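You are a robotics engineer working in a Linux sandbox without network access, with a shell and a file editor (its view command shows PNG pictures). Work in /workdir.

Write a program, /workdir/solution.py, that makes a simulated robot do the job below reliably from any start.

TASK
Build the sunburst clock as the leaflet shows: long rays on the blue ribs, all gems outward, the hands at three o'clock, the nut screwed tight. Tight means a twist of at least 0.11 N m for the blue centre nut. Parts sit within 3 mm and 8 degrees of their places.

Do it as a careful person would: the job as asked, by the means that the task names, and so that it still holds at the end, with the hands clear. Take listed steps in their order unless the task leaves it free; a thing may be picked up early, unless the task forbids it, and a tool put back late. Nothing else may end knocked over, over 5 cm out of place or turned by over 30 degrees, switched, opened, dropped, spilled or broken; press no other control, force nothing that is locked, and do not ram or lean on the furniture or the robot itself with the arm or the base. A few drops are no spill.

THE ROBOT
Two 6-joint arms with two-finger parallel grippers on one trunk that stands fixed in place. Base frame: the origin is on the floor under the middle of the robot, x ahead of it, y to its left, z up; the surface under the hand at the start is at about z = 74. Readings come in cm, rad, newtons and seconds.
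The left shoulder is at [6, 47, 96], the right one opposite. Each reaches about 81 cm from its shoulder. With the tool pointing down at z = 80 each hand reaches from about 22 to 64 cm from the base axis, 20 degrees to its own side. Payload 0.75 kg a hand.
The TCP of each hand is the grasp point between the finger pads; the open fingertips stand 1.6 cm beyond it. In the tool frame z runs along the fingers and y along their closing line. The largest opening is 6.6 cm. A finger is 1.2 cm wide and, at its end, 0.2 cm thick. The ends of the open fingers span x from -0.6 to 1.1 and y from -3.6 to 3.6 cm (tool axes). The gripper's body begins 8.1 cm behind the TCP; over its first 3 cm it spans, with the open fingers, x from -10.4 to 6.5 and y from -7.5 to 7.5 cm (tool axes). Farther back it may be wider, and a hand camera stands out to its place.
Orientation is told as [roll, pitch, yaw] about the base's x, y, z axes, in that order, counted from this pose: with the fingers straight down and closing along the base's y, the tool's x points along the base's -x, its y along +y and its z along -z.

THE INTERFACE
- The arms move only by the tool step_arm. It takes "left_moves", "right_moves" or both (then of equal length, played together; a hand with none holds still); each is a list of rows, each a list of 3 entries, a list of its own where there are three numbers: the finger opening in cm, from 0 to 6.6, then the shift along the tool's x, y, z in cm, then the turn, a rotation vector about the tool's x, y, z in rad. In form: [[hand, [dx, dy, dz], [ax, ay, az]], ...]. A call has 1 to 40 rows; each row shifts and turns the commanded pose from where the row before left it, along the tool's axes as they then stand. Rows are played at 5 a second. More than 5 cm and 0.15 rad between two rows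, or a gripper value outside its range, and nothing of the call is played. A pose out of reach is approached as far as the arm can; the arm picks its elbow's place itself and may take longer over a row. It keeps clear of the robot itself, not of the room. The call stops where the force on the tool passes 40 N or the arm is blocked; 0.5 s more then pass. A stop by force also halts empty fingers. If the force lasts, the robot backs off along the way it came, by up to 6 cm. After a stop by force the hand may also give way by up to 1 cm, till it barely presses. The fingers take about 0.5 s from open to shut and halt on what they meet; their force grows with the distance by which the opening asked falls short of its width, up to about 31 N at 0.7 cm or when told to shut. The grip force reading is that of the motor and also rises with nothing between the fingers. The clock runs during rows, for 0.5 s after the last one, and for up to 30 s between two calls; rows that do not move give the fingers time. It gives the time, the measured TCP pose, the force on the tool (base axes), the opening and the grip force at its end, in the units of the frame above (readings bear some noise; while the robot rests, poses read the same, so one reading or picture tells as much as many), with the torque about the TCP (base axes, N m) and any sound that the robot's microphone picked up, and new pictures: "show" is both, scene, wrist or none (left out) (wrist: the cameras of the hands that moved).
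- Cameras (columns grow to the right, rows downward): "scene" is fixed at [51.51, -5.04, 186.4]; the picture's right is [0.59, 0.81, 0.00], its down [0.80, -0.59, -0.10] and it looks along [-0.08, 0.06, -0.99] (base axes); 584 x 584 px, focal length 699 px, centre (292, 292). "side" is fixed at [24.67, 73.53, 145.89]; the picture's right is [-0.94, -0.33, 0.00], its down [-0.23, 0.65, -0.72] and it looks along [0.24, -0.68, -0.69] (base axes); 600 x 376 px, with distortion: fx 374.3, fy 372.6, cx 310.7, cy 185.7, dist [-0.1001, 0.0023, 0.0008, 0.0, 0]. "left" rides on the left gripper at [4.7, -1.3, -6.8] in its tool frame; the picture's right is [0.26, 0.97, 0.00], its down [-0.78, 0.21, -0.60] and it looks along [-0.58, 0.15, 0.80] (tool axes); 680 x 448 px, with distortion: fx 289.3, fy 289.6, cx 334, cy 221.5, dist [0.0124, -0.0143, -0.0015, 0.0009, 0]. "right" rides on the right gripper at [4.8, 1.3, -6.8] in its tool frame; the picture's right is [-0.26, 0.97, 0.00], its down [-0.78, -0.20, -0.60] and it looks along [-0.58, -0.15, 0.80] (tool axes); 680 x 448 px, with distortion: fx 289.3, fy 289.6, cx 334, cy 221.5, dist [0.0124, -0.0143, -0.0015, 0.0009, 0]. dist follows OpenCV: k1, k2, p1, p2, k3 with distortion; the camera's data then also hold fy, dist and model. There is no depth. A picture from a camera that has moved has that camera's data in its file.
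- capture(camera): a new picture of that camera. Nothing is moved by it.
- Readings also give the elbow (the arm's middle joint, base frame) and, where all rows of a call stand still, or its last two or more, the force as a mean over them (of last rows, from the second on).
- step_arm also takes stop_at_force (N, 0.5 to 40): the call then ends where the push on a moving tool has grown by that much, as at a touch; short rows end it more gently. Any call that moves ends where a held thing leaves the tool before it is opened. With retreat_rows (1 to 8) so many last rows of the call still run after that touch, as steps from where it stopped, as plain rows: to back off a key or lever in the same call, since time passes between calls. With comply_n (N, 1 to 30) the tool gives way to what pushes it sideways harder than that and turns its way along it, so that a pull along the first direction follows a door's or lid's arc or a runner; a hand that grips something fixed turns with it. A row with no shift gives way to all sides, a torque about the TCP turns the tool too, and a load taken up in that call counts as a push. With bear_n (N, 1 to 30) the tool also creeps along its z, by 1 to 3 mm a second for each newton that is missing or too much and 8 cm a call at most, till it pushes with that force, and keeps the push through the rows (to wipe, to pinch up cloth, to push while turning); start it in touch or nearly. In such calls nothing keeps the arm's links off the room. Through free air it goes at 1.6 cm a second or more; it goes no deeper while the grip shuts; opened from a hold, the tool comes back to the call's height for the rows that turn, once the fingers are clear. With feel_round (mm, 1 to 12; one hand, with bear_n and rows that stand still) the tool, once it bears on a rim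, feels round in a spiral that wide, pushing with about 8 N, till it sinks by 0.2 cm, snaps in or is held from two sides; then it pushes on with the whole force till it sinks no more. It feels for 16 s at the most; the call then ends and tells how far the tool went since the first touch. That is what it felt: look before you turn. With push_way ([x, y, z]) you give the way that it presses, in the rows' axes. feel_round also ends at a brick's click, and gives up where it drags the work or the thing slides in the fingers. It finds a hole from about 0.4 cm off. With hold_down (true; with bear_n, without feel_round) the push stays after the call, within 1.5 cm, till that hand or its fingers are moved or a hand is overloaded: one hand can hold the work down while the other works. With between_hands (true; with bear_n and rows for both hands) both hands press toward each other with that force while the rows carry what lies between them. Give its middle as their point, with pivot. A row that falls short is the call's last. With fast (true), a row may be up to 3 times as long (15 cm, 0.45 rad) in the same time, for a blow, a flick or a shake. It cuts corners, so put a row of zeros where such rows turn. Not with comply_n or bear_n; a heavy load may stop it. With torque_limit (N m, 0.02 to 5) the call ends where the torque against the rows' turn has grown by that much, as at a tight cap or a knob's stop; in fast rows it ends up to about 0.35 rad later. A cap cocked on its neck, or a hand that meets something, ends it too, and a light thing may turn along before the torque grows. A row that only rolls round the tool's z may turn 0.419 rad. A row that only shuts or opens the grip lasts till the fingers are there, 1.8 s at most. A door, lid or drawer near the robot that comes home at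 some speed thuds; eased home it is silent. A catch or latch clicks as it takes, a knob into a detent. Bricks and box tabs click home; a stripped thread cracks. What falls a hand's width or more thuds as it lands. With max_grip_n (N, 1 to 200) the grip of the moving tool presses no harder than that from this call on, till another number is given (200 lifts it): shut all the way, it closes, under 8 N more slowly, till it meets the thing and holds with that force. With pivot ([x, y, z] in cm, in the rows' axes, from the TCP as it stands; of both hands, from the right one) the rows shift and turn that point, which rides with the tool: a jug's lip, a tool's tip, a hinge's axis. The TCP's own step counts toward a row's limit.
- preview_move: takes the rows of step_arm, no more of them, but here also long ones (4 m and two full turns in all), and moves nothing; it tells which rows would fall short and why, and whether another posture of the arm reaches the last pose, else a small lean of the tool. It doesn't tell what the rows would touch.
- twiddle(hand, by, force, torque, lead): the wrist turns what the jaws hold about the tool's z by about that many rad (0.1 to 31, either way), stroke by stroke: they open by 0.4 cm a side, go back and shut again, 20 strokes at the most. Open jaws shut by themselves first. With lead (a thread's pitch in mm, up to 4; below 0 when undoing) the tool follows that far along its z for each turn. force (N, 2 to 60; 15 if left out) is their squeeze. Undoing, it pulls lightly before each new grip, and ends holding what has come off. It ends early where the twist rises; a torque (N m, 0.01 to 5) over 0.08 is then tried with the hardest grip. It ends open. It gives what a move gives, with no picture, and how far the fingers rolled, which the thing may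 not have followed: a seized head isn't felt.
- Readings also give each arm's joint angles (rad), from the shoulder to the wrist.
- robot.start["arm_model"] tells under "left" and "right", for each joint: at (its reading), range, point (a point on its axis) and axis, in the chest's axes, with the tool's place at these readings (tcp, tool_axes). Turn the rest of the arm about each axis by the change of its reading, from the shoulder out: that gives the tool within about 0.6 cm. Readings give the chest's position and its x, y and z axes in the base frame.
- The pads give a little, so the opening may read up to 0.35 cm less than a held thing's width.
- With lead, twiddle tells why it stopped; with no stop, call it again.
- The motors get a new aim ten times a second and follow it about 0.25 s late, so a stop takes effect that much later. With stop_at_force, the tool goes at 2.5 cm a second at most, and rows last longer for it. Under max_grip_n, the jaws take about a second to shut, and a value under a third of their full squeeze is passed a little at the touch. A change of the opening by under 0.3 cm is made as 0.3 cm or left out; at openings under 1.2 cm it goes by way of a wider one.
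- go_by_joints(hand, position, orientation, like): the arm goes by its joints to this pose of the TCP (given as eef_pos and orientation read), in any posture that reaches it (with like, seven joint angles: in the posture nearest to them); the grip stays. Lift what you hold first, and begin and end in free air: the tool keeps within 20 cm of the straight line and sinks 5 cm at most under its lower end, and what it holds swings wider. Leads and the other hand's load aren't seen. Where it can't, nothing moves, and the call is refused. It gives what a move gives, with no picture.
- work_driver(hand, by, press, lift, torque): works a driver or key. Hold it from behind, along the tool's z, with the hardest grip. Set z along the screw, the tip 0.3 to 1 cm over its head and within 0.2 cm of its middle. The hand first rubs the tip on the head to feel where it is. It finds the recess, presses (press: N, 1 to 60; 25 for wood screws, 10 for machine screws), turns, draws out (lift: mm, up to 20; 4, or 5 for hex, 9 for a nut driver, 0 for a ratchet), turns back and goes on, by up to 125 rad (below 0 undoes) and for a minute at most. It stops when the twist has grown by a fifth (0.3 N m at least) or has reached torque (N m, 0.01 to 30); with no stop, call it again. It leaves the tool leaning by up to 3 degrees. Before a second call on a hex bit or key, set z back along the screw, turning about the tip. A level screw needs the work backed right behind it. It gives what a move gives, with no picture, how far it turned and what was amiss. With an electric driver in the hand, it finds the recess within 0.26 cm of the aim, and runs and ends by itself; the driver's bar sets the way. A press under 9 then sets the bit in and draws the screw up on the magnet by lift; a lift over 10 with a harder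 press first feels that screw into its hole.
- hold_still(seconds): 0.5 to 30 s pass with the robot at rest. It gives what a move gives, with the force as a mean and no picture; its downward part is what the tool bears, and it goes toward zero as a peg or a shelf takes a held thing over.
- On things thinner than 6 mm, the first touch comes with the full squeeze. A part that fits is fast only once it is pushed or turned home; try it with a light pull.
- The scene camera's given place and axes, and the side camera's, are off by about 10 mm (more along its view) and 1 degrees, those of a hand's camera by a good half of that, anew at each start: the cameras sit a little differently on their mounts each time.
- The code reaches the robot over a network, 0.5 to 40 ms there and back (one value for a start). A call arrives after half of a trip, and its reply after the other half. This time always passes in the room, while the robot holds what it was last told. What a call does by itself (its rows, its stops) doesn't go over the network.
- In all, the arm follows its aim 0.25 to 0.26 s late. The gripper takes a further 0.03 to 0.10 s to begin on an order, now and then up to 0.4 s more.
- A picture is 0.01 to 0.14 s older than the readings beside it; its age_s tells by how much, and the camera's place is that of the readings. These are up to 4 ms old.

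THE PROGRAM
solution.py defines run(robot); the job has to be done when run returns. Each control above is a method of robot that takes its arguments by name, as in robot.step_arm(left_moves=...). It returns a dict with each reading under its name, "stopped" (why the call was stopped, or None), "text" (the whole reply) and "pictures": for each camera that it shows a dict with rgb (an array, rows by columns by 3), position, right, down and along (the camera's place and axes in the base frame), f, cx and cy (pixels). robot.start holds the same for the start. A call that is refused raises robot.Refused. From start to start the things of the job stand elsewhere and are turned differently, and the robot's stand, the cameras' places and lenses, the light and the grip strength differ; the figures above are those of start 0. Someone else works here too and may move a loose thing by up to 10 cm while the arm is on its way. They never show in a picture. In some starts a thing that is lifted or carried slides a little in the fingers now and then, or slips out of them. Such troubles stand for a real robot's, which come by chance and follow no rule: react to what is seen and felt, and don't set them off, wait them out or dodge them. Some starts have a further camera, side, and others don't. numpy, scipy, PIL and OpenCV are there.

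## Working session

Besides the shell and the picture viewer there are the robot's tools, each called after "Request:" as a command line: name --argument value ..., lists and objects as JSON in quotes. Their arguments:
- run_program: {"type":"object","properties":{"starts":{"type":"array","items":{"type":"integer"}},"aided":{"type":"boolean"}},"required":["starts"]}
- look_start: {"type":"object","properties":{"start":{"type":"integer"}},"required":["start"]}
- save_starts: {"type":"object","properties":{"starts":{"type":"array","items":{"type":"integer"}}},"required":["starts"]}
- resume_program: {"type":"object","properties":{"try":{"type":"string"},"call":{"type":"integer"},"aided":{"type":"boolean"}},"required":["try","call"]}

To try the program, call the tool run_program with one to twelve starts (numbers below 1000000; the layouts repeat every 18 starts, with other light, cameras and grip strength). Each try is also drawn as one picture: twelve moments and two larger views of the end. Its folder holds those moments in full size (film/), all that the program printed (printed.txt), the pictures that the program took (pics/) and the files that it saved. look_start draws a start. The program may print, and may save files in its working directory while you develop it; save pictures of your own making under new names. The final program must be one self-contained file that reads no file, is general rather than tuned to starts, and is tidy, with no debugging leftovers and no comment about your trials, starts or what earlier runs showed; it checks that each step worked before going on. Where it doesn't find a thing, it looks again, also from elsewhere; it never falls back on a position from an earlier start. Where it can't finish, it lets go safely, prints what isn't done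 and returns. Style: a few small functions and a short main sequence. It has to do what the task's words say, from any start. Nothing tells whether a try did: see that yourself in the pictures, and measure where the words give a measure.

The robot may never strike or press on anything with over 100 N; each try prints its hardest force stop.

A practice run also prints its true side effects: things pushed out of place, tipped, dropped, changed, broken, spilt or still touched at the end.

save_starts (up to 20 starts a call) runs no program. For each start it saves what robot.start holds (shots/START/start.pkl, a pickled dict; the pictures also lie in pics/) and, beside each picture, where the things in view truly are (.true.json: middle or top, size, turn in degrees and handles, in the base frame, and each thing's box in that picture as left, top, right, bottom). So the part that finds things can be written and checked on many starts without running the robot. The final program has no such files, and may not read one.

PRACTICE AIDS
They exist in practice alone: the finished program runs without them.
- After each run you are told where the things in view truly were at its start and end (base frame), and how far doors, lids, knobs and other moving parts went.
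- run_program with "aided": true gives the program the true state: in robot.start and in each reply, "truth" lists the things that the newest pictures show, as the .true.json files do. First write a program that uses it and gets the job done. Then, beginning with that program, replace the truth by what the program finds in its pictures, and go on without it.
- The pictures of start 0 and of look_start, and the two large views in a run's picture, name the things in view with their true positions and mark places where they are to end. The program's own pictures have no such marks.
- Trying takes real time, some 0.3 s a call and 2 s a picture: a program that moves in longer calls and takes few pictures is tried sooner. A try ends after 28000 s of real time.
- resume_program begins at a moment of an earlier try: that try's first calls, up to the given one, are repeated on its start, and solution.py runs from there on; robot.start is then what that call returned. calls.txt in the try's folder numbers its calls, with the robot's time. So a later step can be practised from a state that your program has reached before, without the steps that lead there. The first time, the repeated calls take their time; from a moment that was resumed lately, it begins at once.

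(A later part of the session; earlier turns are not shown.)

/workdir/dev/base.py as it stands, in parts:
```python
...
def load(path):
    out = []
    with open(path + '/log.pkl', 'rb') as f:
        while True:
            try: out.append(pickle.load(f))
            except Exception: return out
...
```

View /workdir/pics/m.png

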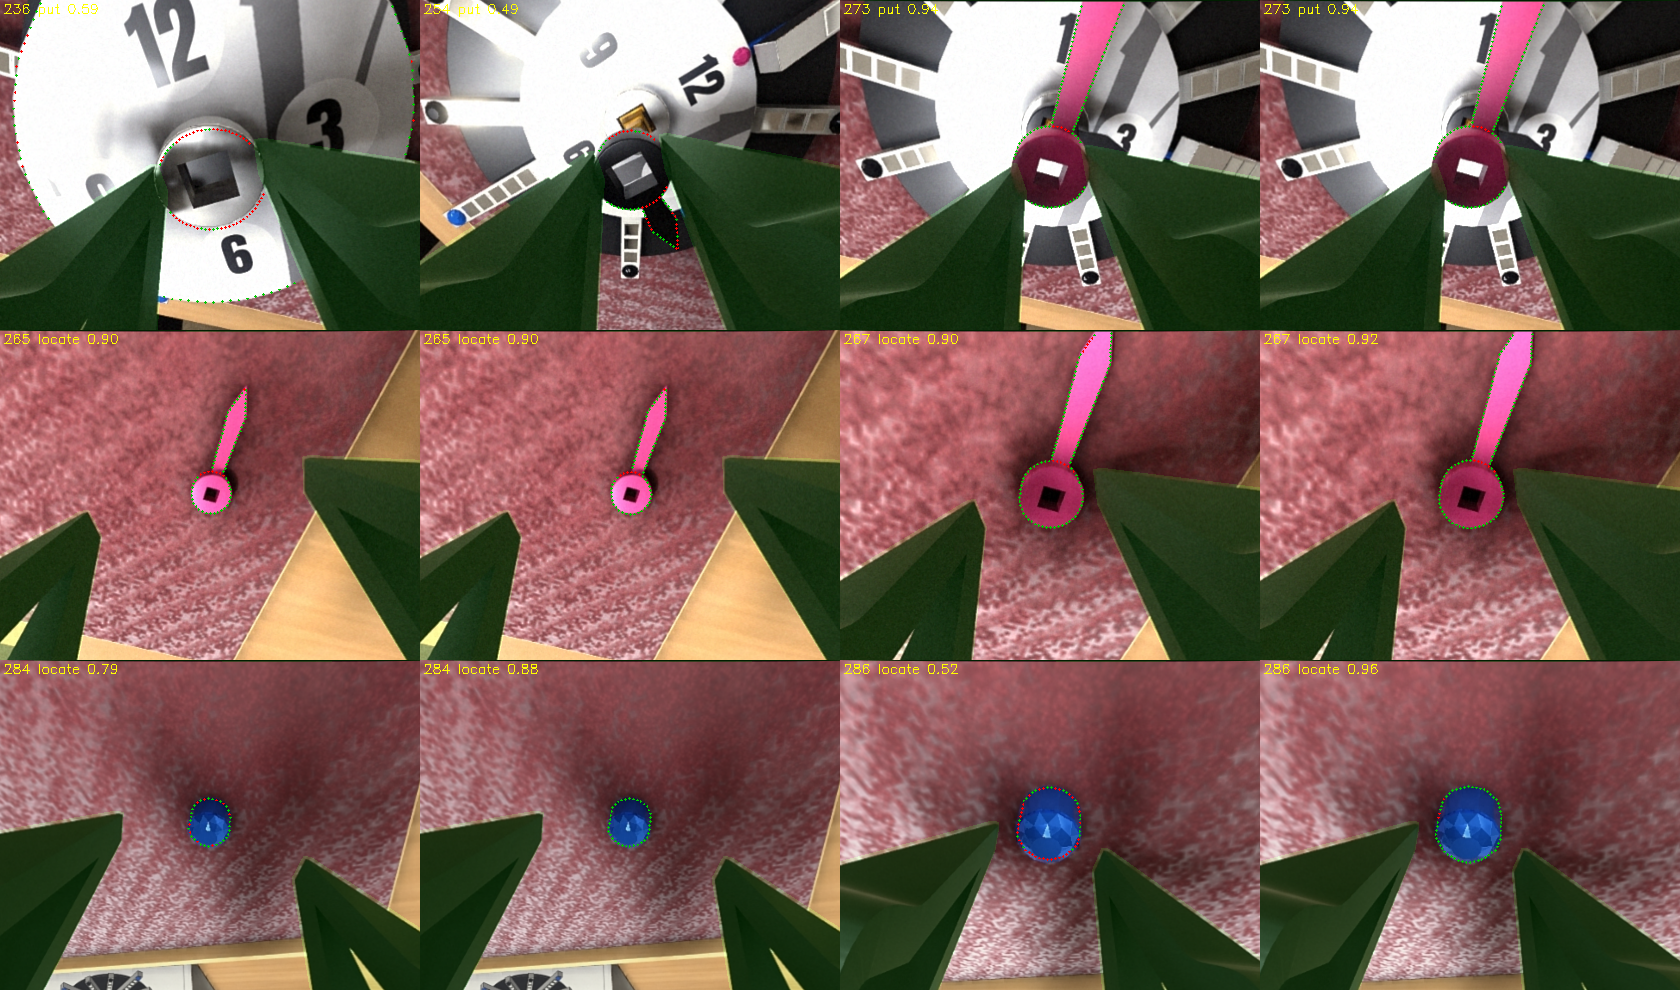

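```bash
cd /workdir; cat /tmp/x_ins.py; cut -c1-200 runs/012_start17/trace.txt | tail -60
```

```text
def _run(robot):
    job = Job(robot); job.start(); out = []; rng = np.random.default_rng(1)
    def trials(kind, hour, n, seat=None):
        seat = job.clock @ kind.seats[hour]
        part = min([p for p in job.loose if p.kind is kind], key=lambda p: (job.pick_costs(p).min(-1) + job.seat_costs(kind, seat).min(-1)).min())
        home = part.pose
        arm, held, target, direct = job.pick(part, seat); assert direct
        load = [apply(held, points) for points, _ in kind.shapes]; entry = kind.entry
        job.travel(arm, raised(target @ inv(held), entry + HOVER), load, drop=2.5, wait=2)
        for i in range(n):
            if i % 3 == 0:
                sigma = (0.3, 0.05, 0.15, 0.015, 0.06, 0.03)
                v = arm.look(); found = fit([v], kind.shapes, arm.tool @ held, sigma if len(kind.offsets) > 1 else (0.2, 0.2, 0.15, 0.03, 0.03, 0.04), 8)
                tool = target @ inv(found.pose) @ arm.tool
                d = [(0, 0), (0, .15), (0, -.15), (.15, 0), (-.15, 0), (0, .3), (0, -.3), (.3, 0), (-.3, 0)][i // 3]
            t = pose(*(target[:3, :2] @ d)) @ tool; n0 = _L.n
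            lag = arm.settle(raised(t, entry + 0.3), 0.07); e0 = inv(target)[:3, :3] @ (arm.tool - raised(tool, entry + .3))[:3, 3]; k = _L.n - n0
            m = i % 3; res = []
            if m == 2:
                arm.move(raised(t, entry) @ lag, step=.5)
                r = robot.step_arm(**{arm.side + '_moves': [[0, [0, 0, 0], [0, 0, 0]]] * 2}, bear_n=5, feel_round=4, push_way=(arm.tool[:3, :3].T @ [0, 0, -1]).tolist()); arm.read(r)
                arm.aim, arm.lead = arm.joints, np.zeros(6); res.append(arm.tool[2, 3] - t[2, 3])
            else:
                hs = np.arange(entry + .1, -.75, -.12)
                way = [pose(m * .2 * np.cos(j * 1.3) * (0 < j < len(hs) - 1), m * .2 * np.sin(j * 1.3) * (0 < j < len(hs) - 1), h) @ t @ lag for j, h in enumerate(hs)]
                arm.move(*way); res.append(arm.tool[2, 3] - t[2, 3])
            e1 = inv(target)[:3, :3] @ (arm.tool - tool)[:3, 3]
            _say('TRY', kind.name, hour, 'span %.1f' % norm(arm.wrist(t)), 'm', m, 'd', d, 'k', k, 'e0', 10 * e0, 'e1', 10 * e1, 'Fz', arm.reply[arm.side + '_wrist_force'][2])
            arm.move(raised(arm.tool, entry + HOVER + 1), raised(tool, entry + HOVER), step=1.0, wait=2)
        job.put(arm, kind, held, part.pose, 0); job.let_go(arm, kind); job.loose.append(part)
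    trials(LONG, 1, 27); trials(LONG, 3, 27); trials(MINUTE, 0, 27); trials(DIAL, 0, 15)
[566 1475s] !! step_arm None ['the right tool went since the first touch: [-0.16, -0.55, -0.15]']
[566 1475s] TRY minute hand 0 span 58.0 m 2 d (0, 0.3) k 5 e0 [ 0.75  1.39 -3.14] e1 [ -0.11  -1.64 -55.08] Fz 7.5
[568 1478s]    fit trials minute hand 1 sup 0.33 sc 84 at [43.95 -1.63 83.3 ] moved [ 0.01  0.07  0.09  0.09 -0.58 -7.51]
[573 1490s] TRY minute hand 0 span 57.3 m 0 d (0, -0.3) k 4 e0 [ 0.19 -2.58  1.2 ] e1 [ 0.81 -2.03 -4.1 ] Fz 2.0
[580 1509s] TRY minute hand 0 span 57.3 m 1 d (0, -0.3) k 5 e0 [ 0.38 -2.5   0.46] e1 [-1.29 -3.43 -8.55] Fz -2.4
[588 1543s] !! step_arm None ['the right tool went since the first touch: [0.05, 0.78, -0.06]']
[588 1543s] TRY minute hand 0 span 57.3 m 2 d (0, -0.3) k 5 e0 [-0.29 -1.89  0.01] e1 [  2.54   2.69 -53.77] Fz 7.6
[590 1546s]    fit trials minute hand 1 sup 0.20 sc 61 at [44.29 -2.24 83.44] moved [-0.06 -0.04  0.02  0.28 -1.01 -7.81]
[595 1558s] TRY minute hand 0 span 58.0 m 0 d (0.3, 0) k 4 e0 [ 3.13  0.3  -1.57] e1 [ 2.88 -0.99 -6.66] Fz 2.1
[602 1576s] TRY minute hand 0 span 58.0 m 1 d (0.3, 0) k 5 e0 [2.67 1.55 0.48] e1 [ 4.68  2.61 -2.29] Fz -1.4
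[610 1600s] TRY minute hand 0 span 58.0 m 2 d (0.3, 0) k 5 e0 [ 2.92  0.79 -2.29] e1 [ 10.18   0.2  -43.34] Fz 1.6
[612 1603s]    fit trials minute hand 1 sup 0.36 sc 69 at [43.64 -1.21 83.65] moved [-0.07  0.08  0.06  0.04 -1.45 -9.41]
[618 1618s] TRY minute hand 0 span 57.6 m 0 d (-0.3, 0) k 5 e0 [-2.98 -1.51 -3.47] e1 [-4.08  0.14 -4.27] Fz 2.1
[625 1636s] TRY minute hand 0 span 57.6 m 1 d (-0.3, 0) k 5 e0 [-4.3   0.29 -0.55] e1 [-1.56  1.26 -6.34] Fz -1.2
[632 1666s] !! step_arm None ['the right tool went since the first touch: [-0.48, -0.18, -0.04]']
[632 1666s] TRY minute hand 0 span 57.6 m 2 d (-0.3, 0) k 4 e0 [-3.4   0.08 -0.47] e1 [ -5.04  -5.67 -54.58] Fz 6.3
[636 1682s]    fit put minute hand 1 sup 0.37 sc 64 at [ 41.88 -39.04  77.41] moved [-0.06  0.05  0.05  0.06 -0.96 -7.74]
[637 1683s]    glide right [ 41.76 -37.99  77.92] err mm [-3.13  0.46 -2.78] deg [-0.02  0.21  0.05] lag [ -0.75 -12.47   1.5 ] F [-0.3, 0.4, 2.1]
[638 1684s]    glide right [ 41.76 -37.99  77.27] err mm [-4.19  0.21 -0.7 ] deg [-0.1   0.52  0.21] lag [ -4.96 -12.25   0.79] F [-5.9, -1.2, 8.3]
[639 1685s]    glide right [ 41.76 -37.99  76.72] err mm [-1.34  1.69  1.16] deg [ 0.32  0.15 -0.27] lag [ -6.35 -10.55   1.89] F [-6.1, -0.9, 11.8]
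[639 1685s] put minute hand -0.08356448986259579
[640 1686s]    grip 3.5 3.42 [ 41.63 -37.72  76.78]
[641 1688s] route dial [ 53.82 -24.4   75.05] right grip [-0.4  -0.23  2.31] tilt 6 to [43.82 -1.15 78.35] True
[643 1696s]    fit locate dial 1 sup 0.73 sc 381 at [ 53.15 -24.06  75.23] moved [ 0.13  0.4   0.18 -0.09 -0.2  -4.56]
[643 1696s]    fit locate dial 1 sup 0.74 sc 393 at [ 53.16 -24.06  75.3 ] moved [ 0.13  0.4   0.25  0.17 -0.86 -4.46]
[643 1696s] route dial [ 53.15 -24.06  75.23] right grip [-0.4  -0.23  2.31] tilt 6 to [43.82 -1.15 78.35] True
[645 1699s]    fit locate dial 2 sup 0.63 sc 601 at [ 53.15 -24.06  75.27] moved [ 0.   -0.01  0.22 -0.14 -0.45  0.07]
[645 1699s]    fit locate dial 2 sup 0.64 sc 619 at [ 53.14 -24.04  75.31] moved [-0.02 -0.01  0.08  0.03 -1.15  0.24]
[649 1706s]    grip 0 3.05 [ 52.96 -23.64  77.45]
[651 1710s]    fit trials dial 1 sup 0.67 sc 179 at [44.13 -2.49 83.61] moved [ 0.01 -0.03 -0.01  0.78  0.04  0.13]
[658 1730s] TRY dial 0 span 57.5 m 0 d (0, 0) k 5 e0 [-0.65 -2.39 -1.47] e1 [-1.63 -0.05 -4.63] Fz 5.0
[663 1751s] TRY dial 0 span 57.5 m 1 d (0, 0) k 2 e0 [-0.55 -0.1   0.14] e1 [-1.5   1.14 -5.91] Fz 3.7
[667 1777s] !! step_arm None ['the right tool went since the first touch: [0.15, 0.28, -0.54]']
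[667 1777s] TRY dial 0 span 57.5 m 2 d (0, 0) k 1 e0 [ 0.17 -0.16  0.92] e1 [  3.97   3.29 -11.21] Fz 5.7
[669 1780s]    fit trials dial 1 sup 0.75 sc 172 at [43.75 -1.57 83.43] moved [ 0.04  0.12  0.11  3.42  0.45 -1.87]
[676 1800s] TRY dial 0 span 58.1 m 0 d (0, 0.15) k 5 e0 [0.31 0.92 0.13] e1 [ 1.22  0.92 -5.43] Fz 6.8
[684 1825s] TRY dial 0 span 58.1 m 1 d (0, 0.15) k 5 e0 [1.22 2.11 1.12] e1 [-0.16  2.18 -6.22] Fz 5.9
[692 1857s] !! step_arm stopped in row 2 (right hand): it sank and bears again, or is held from two sides; the commanded pose is now the measured one ['the right tool went since the first touch: [0.12
[692 1857s] TRY dial 0 span 58.1 m 2 d (0, 0.15) k 5 e0 [-0.6   1.31 -2.11] e1 [  6.48  -6.62 -13.84] Fz 3.3
[694 1861s]    fit trials dial 1 sup 0.73 sc 177 at [43.63 -1.1  84.47] moved [ 0.08  0.12  0.16  3.12 -0.46 -1.91]
[698 1874s] TRY dial 0 span 58.0 m 0 d (0, -0.15) k 2 e0 [ 0.37 -1.6  -0.54] e1 [ 0.78 -4.24 -8.53] Fz 2.6
[706 1899s] TRY dial 0 span 58.0 m 1 d (0, -0.15) k 5 e0 [ 0.36 -1.67 -1.96] e1 [ 1.32  0.12 -1.55] Fz 4.5
[714 1919s] !! step_arm stopped in row 2 (right hand): it sank and bears again, or is held from two sides; the commanded pose is now the measured one ['the right tool went since the first touch: [-0.0
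[714 1919s] TRY dial 0 span 58.0 m 2 d (0, -0.15) k 5 e0 [ 0.02 -1.37 -1.94] e1 [ 6.3   1.65 -8.11] Fz 1.2
[716 1922s]    fit trials dial 1 sup 0.66 sc 172 at [43.77 -1.32 84.29] moved [ 0.04  0.1  -0.09  6.68  0.04 -2.33]
[723 1938s] TRY dial 0 span 59.2 m 0 d (0.15, 0) k 5 e0 [ 1.44 -0.17  0.35] e1 [ 1.66  0.79 -4.99] Fz 5.1
[731 1962s] TRY dial 0 span 59.2 m 1 d (0.15, 0) k 5 e0 [ 1.45  0.62 -2.33] e1 [ 2.59  1.17 -5.35] Fz 4.4
[739 1982s] !! step_arm stopped in row 2 (right hand): it sank and bears again, or is held from two sides; the commanded pose is now the measured one ['the right tool went since the first touch: [0.1,
[739 1982s] TRY dial 0 span 59.2 m 2 d (0.15, 0) k 5 e0 [1.13 0.32 1.23] e1 [  7.99   1.55 -11.08] Fz 0.7
[741 1985s]    fit trials dial 1 sup 0.42 sc 86 at [43.5 -1.2 83.9] moved [-0.02  0.07 -0.26  7.85  0.17 -0.31]
[748 2002s] TRY dial 0 span 59.5 m 0 d (-0.15, 0) k 5 e0 [-1.27  0.3   5.92] e1 [ 0.56  1.52 -4.67] Fz 6.5
[756 2027s] TRY dial 0 span 59.5 m 1 d (-0.15, 0) k 5 e0 [-0.03  0.4   5.96] e1 [-1.56  1.3  -8.06] Fz 7.4
[764 2058s] !! step_arm stopped in row 2 (right hand): it sank and bears again, or is held from two sides; the commanded pose is now the measured one ['the right tool went since the first touch: [-0.1
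[764 2058s] TRY dial 0 span 59.5 m 2 d (-0.15, 0) k 5 e0 [-3.37 -1.68 -9.95] e1 [ -0.1   -6.26 -14.49] Fz 2.3
[767 2065s]    fit put dial 1 sup 0.43 sc 114 at [ 53.41 -24.13  77.33] moved [ 0.12  0.28 -0.16  6.46 -0.54 -1.57]
[768 2066s]    glide right [ 52.83 -23.63  78.65] err mm [-2.16 -0.28 -3.58] deg [-0.09  0.17 -0.05] lag [-2.01 -0.43  0.59] F [-9.3, -6.4, -0.2]
[769 2067s]    glide right [ 52.83 -23.63  78.  ] err mm [0.28 0.88 0.15] deg [0.03 0.03 0.07] lag [-1.73  0.45  0.73] F [-9.2, -4.5, 0.3]
[770 2068s]    glide right [ 52.83 -23.63  77.45] err mm [0.1  0.18 1.54] deg [-0.05  0.27  0.1 ] lag [-1.62  0.63  2.27] F [-4.8, -2.0, 4.5]
[770 2068s] put dial -0.04579612730458393
[771 2070s]    grip 4.4 4.37 [ 52.87 -23.62  77.5 ]
```

```bash
cd /workdir; cut -c1-200 runs/009_start17/trace.txt | tail -78; cat runs/009_start17/printed.txt | tail -5
```

```text
[216 343s]    glide right [ 28.61 -18.31  77.56] err mm [-0.23  0.18 -0.11] deg [ 0.31 -0.24 -0.15] lag [4.74 3.28 6.1 ] F [1.5, 0.7, 1.6]
[217 344s]    glide right [ 28.61 -18.31  76.86] err mm [-1.55 -1.26 -2.15] deg [-0.2   0.05  0.13] lag [3.2  2.07 3.91] F [-0.2, -0.4, 2.2]
[218 345s]    grip 0 1.2 [ 28.42 -18.42  76.62]
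[220 348s]    fit put short ray 1 sup 0.62 sc 294 at [50.74 -4.87 81.07] moved [ 0.01  0.03  0.11 -0.23 -1.1   0.03]
[221 350s]    glide right [49.28 -4.36 80.55] err mm [-1.33  1.07 -0.67] deg [-0.3   0.24 -0.03] lag [-0.29  1.82  5.36] F [-4.7, -5.2, 1.7]
[222 350s]    glide right [49.28 -4.36 79.9 ] err mm [1.34 2.28 1.87] deg [ 0.65 -0.33  0.29] lag [1.03 4.08 7.24] F [1.9, 2.2, 1.8]
[223 351s]    glide right [49.28 -4.36 79.22] err mm [-0.15  0.61  1.68] deg [0.27 0.07 0.08] lag [0.94 4.76 8.88] F [-3.2, -3.8, 5.4]
[224 352s]    glide right [49.28 -4.36 78.55] err mm [0.53 0.87 7.97] deg [ 0.19 -0.26 -0.32] lag [ 1.47  5.68 16.82] F [-5.7, -4.1, 11.0]
[224 352s] put short ray 0.5970125505566273
[225 354s]    grip 2.6 2.58 [49.28 -4.29 78.89]
[227 355s]    fit fit_next short ray 1 sup 0.77 sc 402 at [50.57 -5.02 77.72] moved [-0.02 -0.07 -0.03  0.8  -1.69 -0.73]
[227 355s] route dial [ 53.82 -24.31  74.87] right grip [-0.4  -0.23  2.31] tilt 6 to [43.82 -1.06 78.32] True
[229 357s]    fit locate dial 1 sup 0.69 sc 322 at [ 53.62 -24.33  75.19] moved [ 0.55  0.3   0.32 -0.19  0.37  4.74]
[229 357s]    fit locate dial 1 sup 0.68 sc 350 at [ 53.61 -24.33  75.24] moved [ 0.55  0.29  0.37  0.31  0.19 -0.35]
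[229 357s] route dial [ 53.61 -24.33  75.24] right grip [-0.4  -0.23  2.31] tilt 6 to [43.82 -1.06 78.32] True
[231 360s]    fit locate dial 2 sup 0.74 sc 587 at [ 53.6  -24.32  75.24] moved [ 0.   -0.01  0.37  0.41  0.2   2.23]
[231 360s]    fit locate dial 2 sup 0.74 sc 618 at [ 53.59 -24.32  75.26] moved [ 0.01 -0.02  0.01  0.34  0.2  -1.4 ]
[232 361s]    glide right [ 53.53 -23.87  78.25] err mm [ 0.32  0.74 -0.36] deg [ 0.23 -0.02  0.04] lag [0.68 5.29 5.25] F [2.4, 0.4, 1.2]
[233 362s]    glide right [ 53.53 -23.87  77.55] err mm [ 0.15  0.   -0.18] deg [0.09 0.06 0.1 ] lag [0.83 5.32 5.05] F [2.4, 1.4, 1.4]
[234 364s]    grip 0 3.05 [ 53.51 -23.93  77.48]
[236 368s]    fit put dial 1 sup 0.59 sc 181 at [43.94 -0.96 85.1 ] moved [-0.01 -0.04  0.04  0.69 -0.21  0.73]
[237 370s]    glide right [43.49 -1.18 85.77] err mm [-0.24 -2.05 -3.3 ] deg [-0.17  0.29  0.4 ] lag [ 0.91 -0.74  3.55] F [-5.4, -7.9, -0.9]
[238 371s]    glide right [43.49 -1.18 85.12] err mm [-0.23 -1.73 -0.6 ] deg [-0.35  0.61 -0.05] lag [ 0.66 -2.49  2.96] F [-8.3, -10.4, 0.0]
[239 372s]    glide right [43.49 -1.18 84.32] err mm [1.66 2.59 3.25] deg [ 0.4  -0.13 -0.16] lag [2.29 0.08 6.2 ] F [-0.7, -2.8, 1.7]
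[240 373s]    glide right [43.49 -1.18 83.52] err mm [0.22 1.54 0.46] deg [ 0.25 -0.57  0.17] lag [2.53 1.67 6.65] F [2.7, 2.8, 2.1]
[241 374s]    glide right [43.49 -1.18 82.72] err mm [-1.84  0.19  2.7 ] deg [ 0.13 -0.05  0.15] lag [0.76 1.88 9.32] F [-0.6, 0.4, 4.0]
[242 375s]    glide right [43.49 -1.18 81.92] err mm [ 1.04  2.22 10.06] deg [ 0.78 -0.6   0.08] lag [ 1.81  4.13 19.38] F [-7.1, -9.7, 11.7]
[242 375s] put dial 2.405751990243175
[243 376s]    grip 4.4 4.4 [43.61 -0.83 82.76]
[245 377s]    fit fit_next dial 1 sup 0.52 sc 157 at [43.84 -1.04 78.5 ] moved [ 0.02  0.01  0.18  0.05 -0.41  0.8 ]
[245 377s] route hour hand [ 51.57 -43.81  74.87] right grip [ 0.44 -0.12  1.91] tilt 6 to [43.82 -1.06 79.82] True
[247 386s]    fit locate hour hand 1 sup 0.83 sc 78 at [ 51.53 -44.11  74.88] moved [ 0.05 -0.05  0.   -0.    0.05  1.08]
[247 386s]    fit locate hour hand 1 sup 0.74 sc 81 at [ 51.56 -44.01  75.18] moved [-0.04 -0.    0.31 -1.45 -0.43  1.15]
[247 386s] route hour hand [ 51.53 -44.11  74.88] right grip [ 0.44 -0.12  1.91] tilt 6 to [43.82 -1.06 79.82] True
[249 388s]    fit locate hour hand 2 sup 0.68 sc 185 at [ 51.53 -44.06  74.92] moved [-0.05  0.01  0.05  0.1  -0.18  0.49]
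[249 388s]    fit locate hour hand 2 sup 0.73 sc 189 at [ 51.53 -44.04  75.02] moved [-0.07  0.01  0.15 -2.27 -1.75  0.63]
[250 389s]    glide right [ 51.5  -44.51  77.53] err mm [-0.5   2.48 -0.02] deg [0.21 0.49 0.48] lag [1.89 3.88 1.23] F [-1.4, 0.1, 3.0]
[251 390s]    glide right [ 51.5  -44.51  76.83] err mm [1.83 0.88 0.29] deg [ 0.08 -0.3   0.12] lag [3.74 4.75 1.53] F [2.3, 0.1, 3.2]
[252 391s]    grip 0 2.04 [ 51.65 -44.43  76.84]
[254 396s]    fit put hour hand 1 sup 0.49 sc 88 at [43.63 -0.86 85.46] moved [ 0.09 -0.07  0.19 -0.37 -0.18 -0.06]
[255 397s]    glide right [43.79 -1.32 85.3 ] err mm [ 0.7  -0.29 -1.13] deg [-0.19 -0.21  0.03] lag [-0.53  2.41  7.84] F [0.7, 1.5, 2.6]
[256 398s]    glide right [43.79 -1.32 84.65] err mm [ 0.77 -0.89 -0.33] deg [-0.19 -0.22  0.08] lag [0.26 1.5  7.51] F [1.7, 2.8, 1.4]
[257 399s]    glide right [43.79 -1.32 83.82] err mm [-0.53  0.45 -0.59] deg [ 0.04  0.25 -0.05] lag [-0.24  1.92  6.93] F [2.4, 3.5, 1.4]
[258 400s]    glide right [43.79 -1.32 83.  ] err mm [-0.54  0.74  1.38] deg [ 0.2   0.2  -0.11] lag [-0.81  2.67  8.3 ] F [1.2, 2.4, 2.9]
[259 400s]    glide right [43.79 -1.32 82.17] err mm [ 0.75  0.14 -0.4 ] deg [ 0.07  0.22 -0.29] lag [-0.09  2.83  7.9 ] F [0.3, 0.7, 4.0]
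[260 401s]    glide right [43.79 -1.32 81.35] err mm [1.43 0.67 7.27] deg [ 0.57 -0.46  0.1 ] lag [ 1.3   3.51 15.16] F [1.9, 2.6, 13.5]
[260 401s] put hour hand 0.5268867237729324
[261 403s]    grip 3.5 3.53 [43.86 -1.42 81.27]
[263 404s]    fit fit_next hour hand 1 sup 0.67 sc 122 at [43.95 -1.   80.23] moved [-0.06  0.13  0.4  -0.33 -0.2   0.02]
[263 404s] route minute hand [ 42.57 -38.06  74.87] right grip [-0.4  -0.23  1.91] tilt 6 to [43.82 -1.06 80.72] True
[265 407s]    fit locate minute hand 1 sup 0.90 sc 138 at [ 42.36 -38.21  74.87] moved [ 0.03 -0.03  0.   -0.05 -0.06 -0.08]
[265 407s]    fit locate minute hand 1 sup 0.90 sc 138 at [ 42.35 -38.17  75.01] moved [ 0.02  0.01  0.14  2.4   0.88 -0.31]
[265 407s] route minute hand [ 42.36 -38.21  74.87] right grip [-0.4  -0.23  1.91] tilt 6 to [43.82 -1.06 80.72] True
[267 409s]    fit locate minute hand 2 sup 0.90 sc 331 at [ 42.43 -38.19  75.  ] moved [ 0.08  0.02  0.13  0.17  0.02 -0.16]
[267 409s]    fit locate minute hand 2 sup 0.92 sc 337 at [ 42.48 -38.17  75.14] moved [ 0.12  0.04  0.26  0.22  0.23 -0.15]
[268 410s]    glide right [ 42.04 -38.42  77.61] err mm [0.41 0.63 2.26] deg [ 0.37 -0.09  0.26] lag [2.46 6.14 2.26] F [1.5, 1.3, 3.3]
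[269 411s]    glide right [ 42.04 -38.42  76.91] err mm [-1.62 -1.77 -0.79] deg [-0.25  0.52 -0.31] lag [0.87 4.37 1.43] F [0.1, -0.6, 3.6]
[270 412s]    grip 0 2.04 [ 42.03 -38.61  76.82]
[273 423s]    fit put minute hand 1 sup 0.94 sc 154 at [44.01 -0.82 85.13] moved [ 0.15  0.1   0.06  0.24 -0.47 -0.97]
[274 425s]    glide right [43.2  -1.44 85.34] err mm [-0.6  -0.69 -0.37] deg [-0.15 -0.01  0.1 ] lag [-0.29  0.64  6.5 ] F [2.3, 3.1, 2.4]
[275 426s]    glide right [43.2  -1.44 84.69] err mm [-0.15 -0.09 -0.37] deg [-0.25  0.13  0.08] lag [-0.44  0.53  6.13] F [-1.4, -2.0, 1.9]
[276 426s]    glide right [43.2  -1.44 83.89] err mm [0.63 1.57 1.47] deg [ 0.11 -0.12  0.14] lag [0.18 2.08 7.6 ] F [0.8, 2.2, 1.8]
[277 427s]    glide right [43.2  -1.44 83.09] err mm [ 0.23 -0.14  0.38] deg [ 0.22 -0.13  0.03] lag [0.44 1.96 7.98] F [2.9, 2.6, 4.1]
[278 428s]    glide right [43.2  -1.44 82.29] err mm [0.66 1.04 8.2 ] deg [ 0.5  -0.36 -0.09] lag [ 1.12  3.03 16.17] F [-1.8, -2.9, 13.7]
[278 428s] put minute hand 0.6200621444940282
[279 430s]    grip 3.5 3.44 [43.15 -1.5  82.04]
[281 431s]    fit fit_next minute hand 1 sup 0.94 sc 152 at [43.8  -1.08 80.65] moved [-0.02 -0.02 -0.07 -0.08  1.26  0.2 ]
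[281 431s] route nut [44.57 30.44 74.87] left grip [-0.18  0.18  1.97] tilt 12 to [43.82 -1.06 81.67] True
[284 442s]    fit locate nut 1 sup 0.79 sc 66 at [44.39 30.8  74.91] moved [-0.03  0.13  0.04 -0.04 -0.02  0.08]
[284 442s]    fit locate nut 1 sup 0.88 sc 68 at [44.23 30.88 75.12] moved [-0.16  0.25  0.25  2.05  0.37  1.2 ]
[284 442s] route nut [44.39 30.8  74.91] left grip [-0.18  0.18  1.97] tilt 12 to [43.82 -1.06 81.67] True
[286 444s]    fit locate nut 2 sup 0.52 sc 155 at [44.31 30.86 75.  ] moved [-0.06  0.08  0.12  0.08 -0.05  2.37]
[286 444s]    fit locate nut 2 sup 0.96 sc 178 at [44.04 30.96 75.36] moved [-0.29  0.24  0.45  1.7   2.2   2.24]
[287 445s]    glide left [43.9  31.04 78.04] err mm [-3.08  0.26 -1.27] deg [0.08 0.06 0.02] lag [-1.61  0.23  0.25] F [-5.0, 2.2, 2.4]
[288 446s]    glide left [43.9  31.04 77.34] err mm [-2.07 -0.22  0.65] deg [0.28 0.41 0.02] lag [-3.68  0.01  0.9 ] F [-5.0, 2.2, 1.5]
[289 447s]    grip 0 2.24 [43.86 31.   77.39]
[290 450s] !! step_arm stopped in row 12 (left hand): the held thing left the tool; the commanded pose is now the measured one ['stopped in row 12 (left hand): the held thing left the tool; the comman
[290 450s] put nut None
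Not finished: nut
cpu 26 sim 450.5 calls 291
```

```bash
cd /workdir; cp -r src src_old1; python3 - <<'EOF'
import json,glob
seen={}
for f in sorted(glob.glob('shots/0/pics/*.true.json')):
    for t in json.load(open(f))['things']:
        seen.setdefault(t['name'],t)
for k,t in seen.items(): print(k,{a:b for a,b in t.items() if a!='name'})
EOF
cat dev/fake.py | head -50
```

```text
long ray {'centre': [46.2, 37.0, 75.8], 'size': [1.3, 9.8, 1.5], 'yaw': -25.0, 'tilt': 0, 'foot_top_z': [75.0, 76.5], 'box': [334, 104, 399, 159]}
short ray {'centre': [38.8, -34.0, 75.8], 'size': [1.3, 7.3, 1.5], 'yaw': -179.0, 'tilt': 0, 'foot_top_z': [75.0, 76.5]}
clock dial {'centre': [52.3, -27.2, 75.7], 'size': [12.0, 12.0, 1.5], 'yaw': -84.0, 'tilt': 0, 'foot_top_z': [75.0, 76.5]}
hour hand {'centre': [46.1, -43.3, 75.4], 'size': [2.2, 4.7, 0.9], 'yaw': 123.0, 'tilt': 0, 'foot_top_z': [75.0, 75.9]}
minute hand {'centre': [44.2, -38.5, 75.4], 'size': [2.2, 6.5, 0.9], 'yaw': -90.0, 'tilt': 0, 'foot_top_z': [75.0, 75.9]}
blue centre nut {'centre': [43.5, 25.5, 76.1], 'size': [2.4, 2.4, 2.2], 'yaw': -90.0, 'tilt': 0, 'foot_top_z': [75.0, 77.2], 'box': [267, 79, 290, 104]}
import sys,time,json,glob; sys.path.insert(0,'/workdir/dev')
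from t1 import truth,pic,start,base,R,ba,pickle
exec(open('/workdir/src/main.py').read())
NAME={'long ray':LONG,'short ray':SHORT,'clock dial':DIAL,'hour hand':HOUR,'minute hand':MINUTE,'blue centre nut':NUT}
np.set_printoptions(precision=1,suppress=True,linewidth=200)
def world(s):
    rb=R(); rb.start=pickle.load(open(f'/workdir/shots/{s}/start.pkl','rb')); job=Job(rb); T=truth(s)
    mh=[t for t in T if t['name']=='minute hand'][0]['centre']; job.clock=pose(mh[0]-.6,mh[1]+37.2,77.3)
    for t in T:
        k=NAME[t['name']]; job.loose.append(Part(k,pose(*t['centre'][:2],75-k.bottom,0,0,np.radians(t['yaw']+90))@pose({HOUR:-1.25,MINUTE:-2.15}.get(k,0))))
    return job
if __name__=='__main__':
  for s in map(int,sys.argv[1:]):
    job=world(s); out=[]; t=time.time()
    try:
      for kind in ORDER:
        for _ in range(20):
            if not job.free_seats(kind): break
            part,seat=job.relayed or job.choose(kind); job.relayed=None; arm,tool,grip,target,direct=job.route(part,seat); job.active=arm; job.loose.remove(part)
            c=arm.strain((target@inv(inv(grip)))[None],kind.entry+HOVER if direct else HOVER)[0]; c0=arm.strain((part.pose@tool)[None],HOVER)[0]
            out.append(f"{kind.name[0]}{arm.side[0].upper()}{np.degrees(np.arccos(-grip[2,2])):.0f}"+('r' if abs(target[2,2])<.999 else '')+('' if direct else f">({target[0,3]:.0f},{target[1,3]:.0f})")+(f'!{max(c,c0):.0f}' if max(c,c0)>7 else ''))
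            (job.built if direct else job.loose).append(Part(kind,seat if direct else target)); job.relayed=None if direct else (job.loose[-1],seat)
    except Stuck as e: out.append(str(e))
    print(s,job.clock[:2,3],' '.join(out),round(time.time()-t))
```

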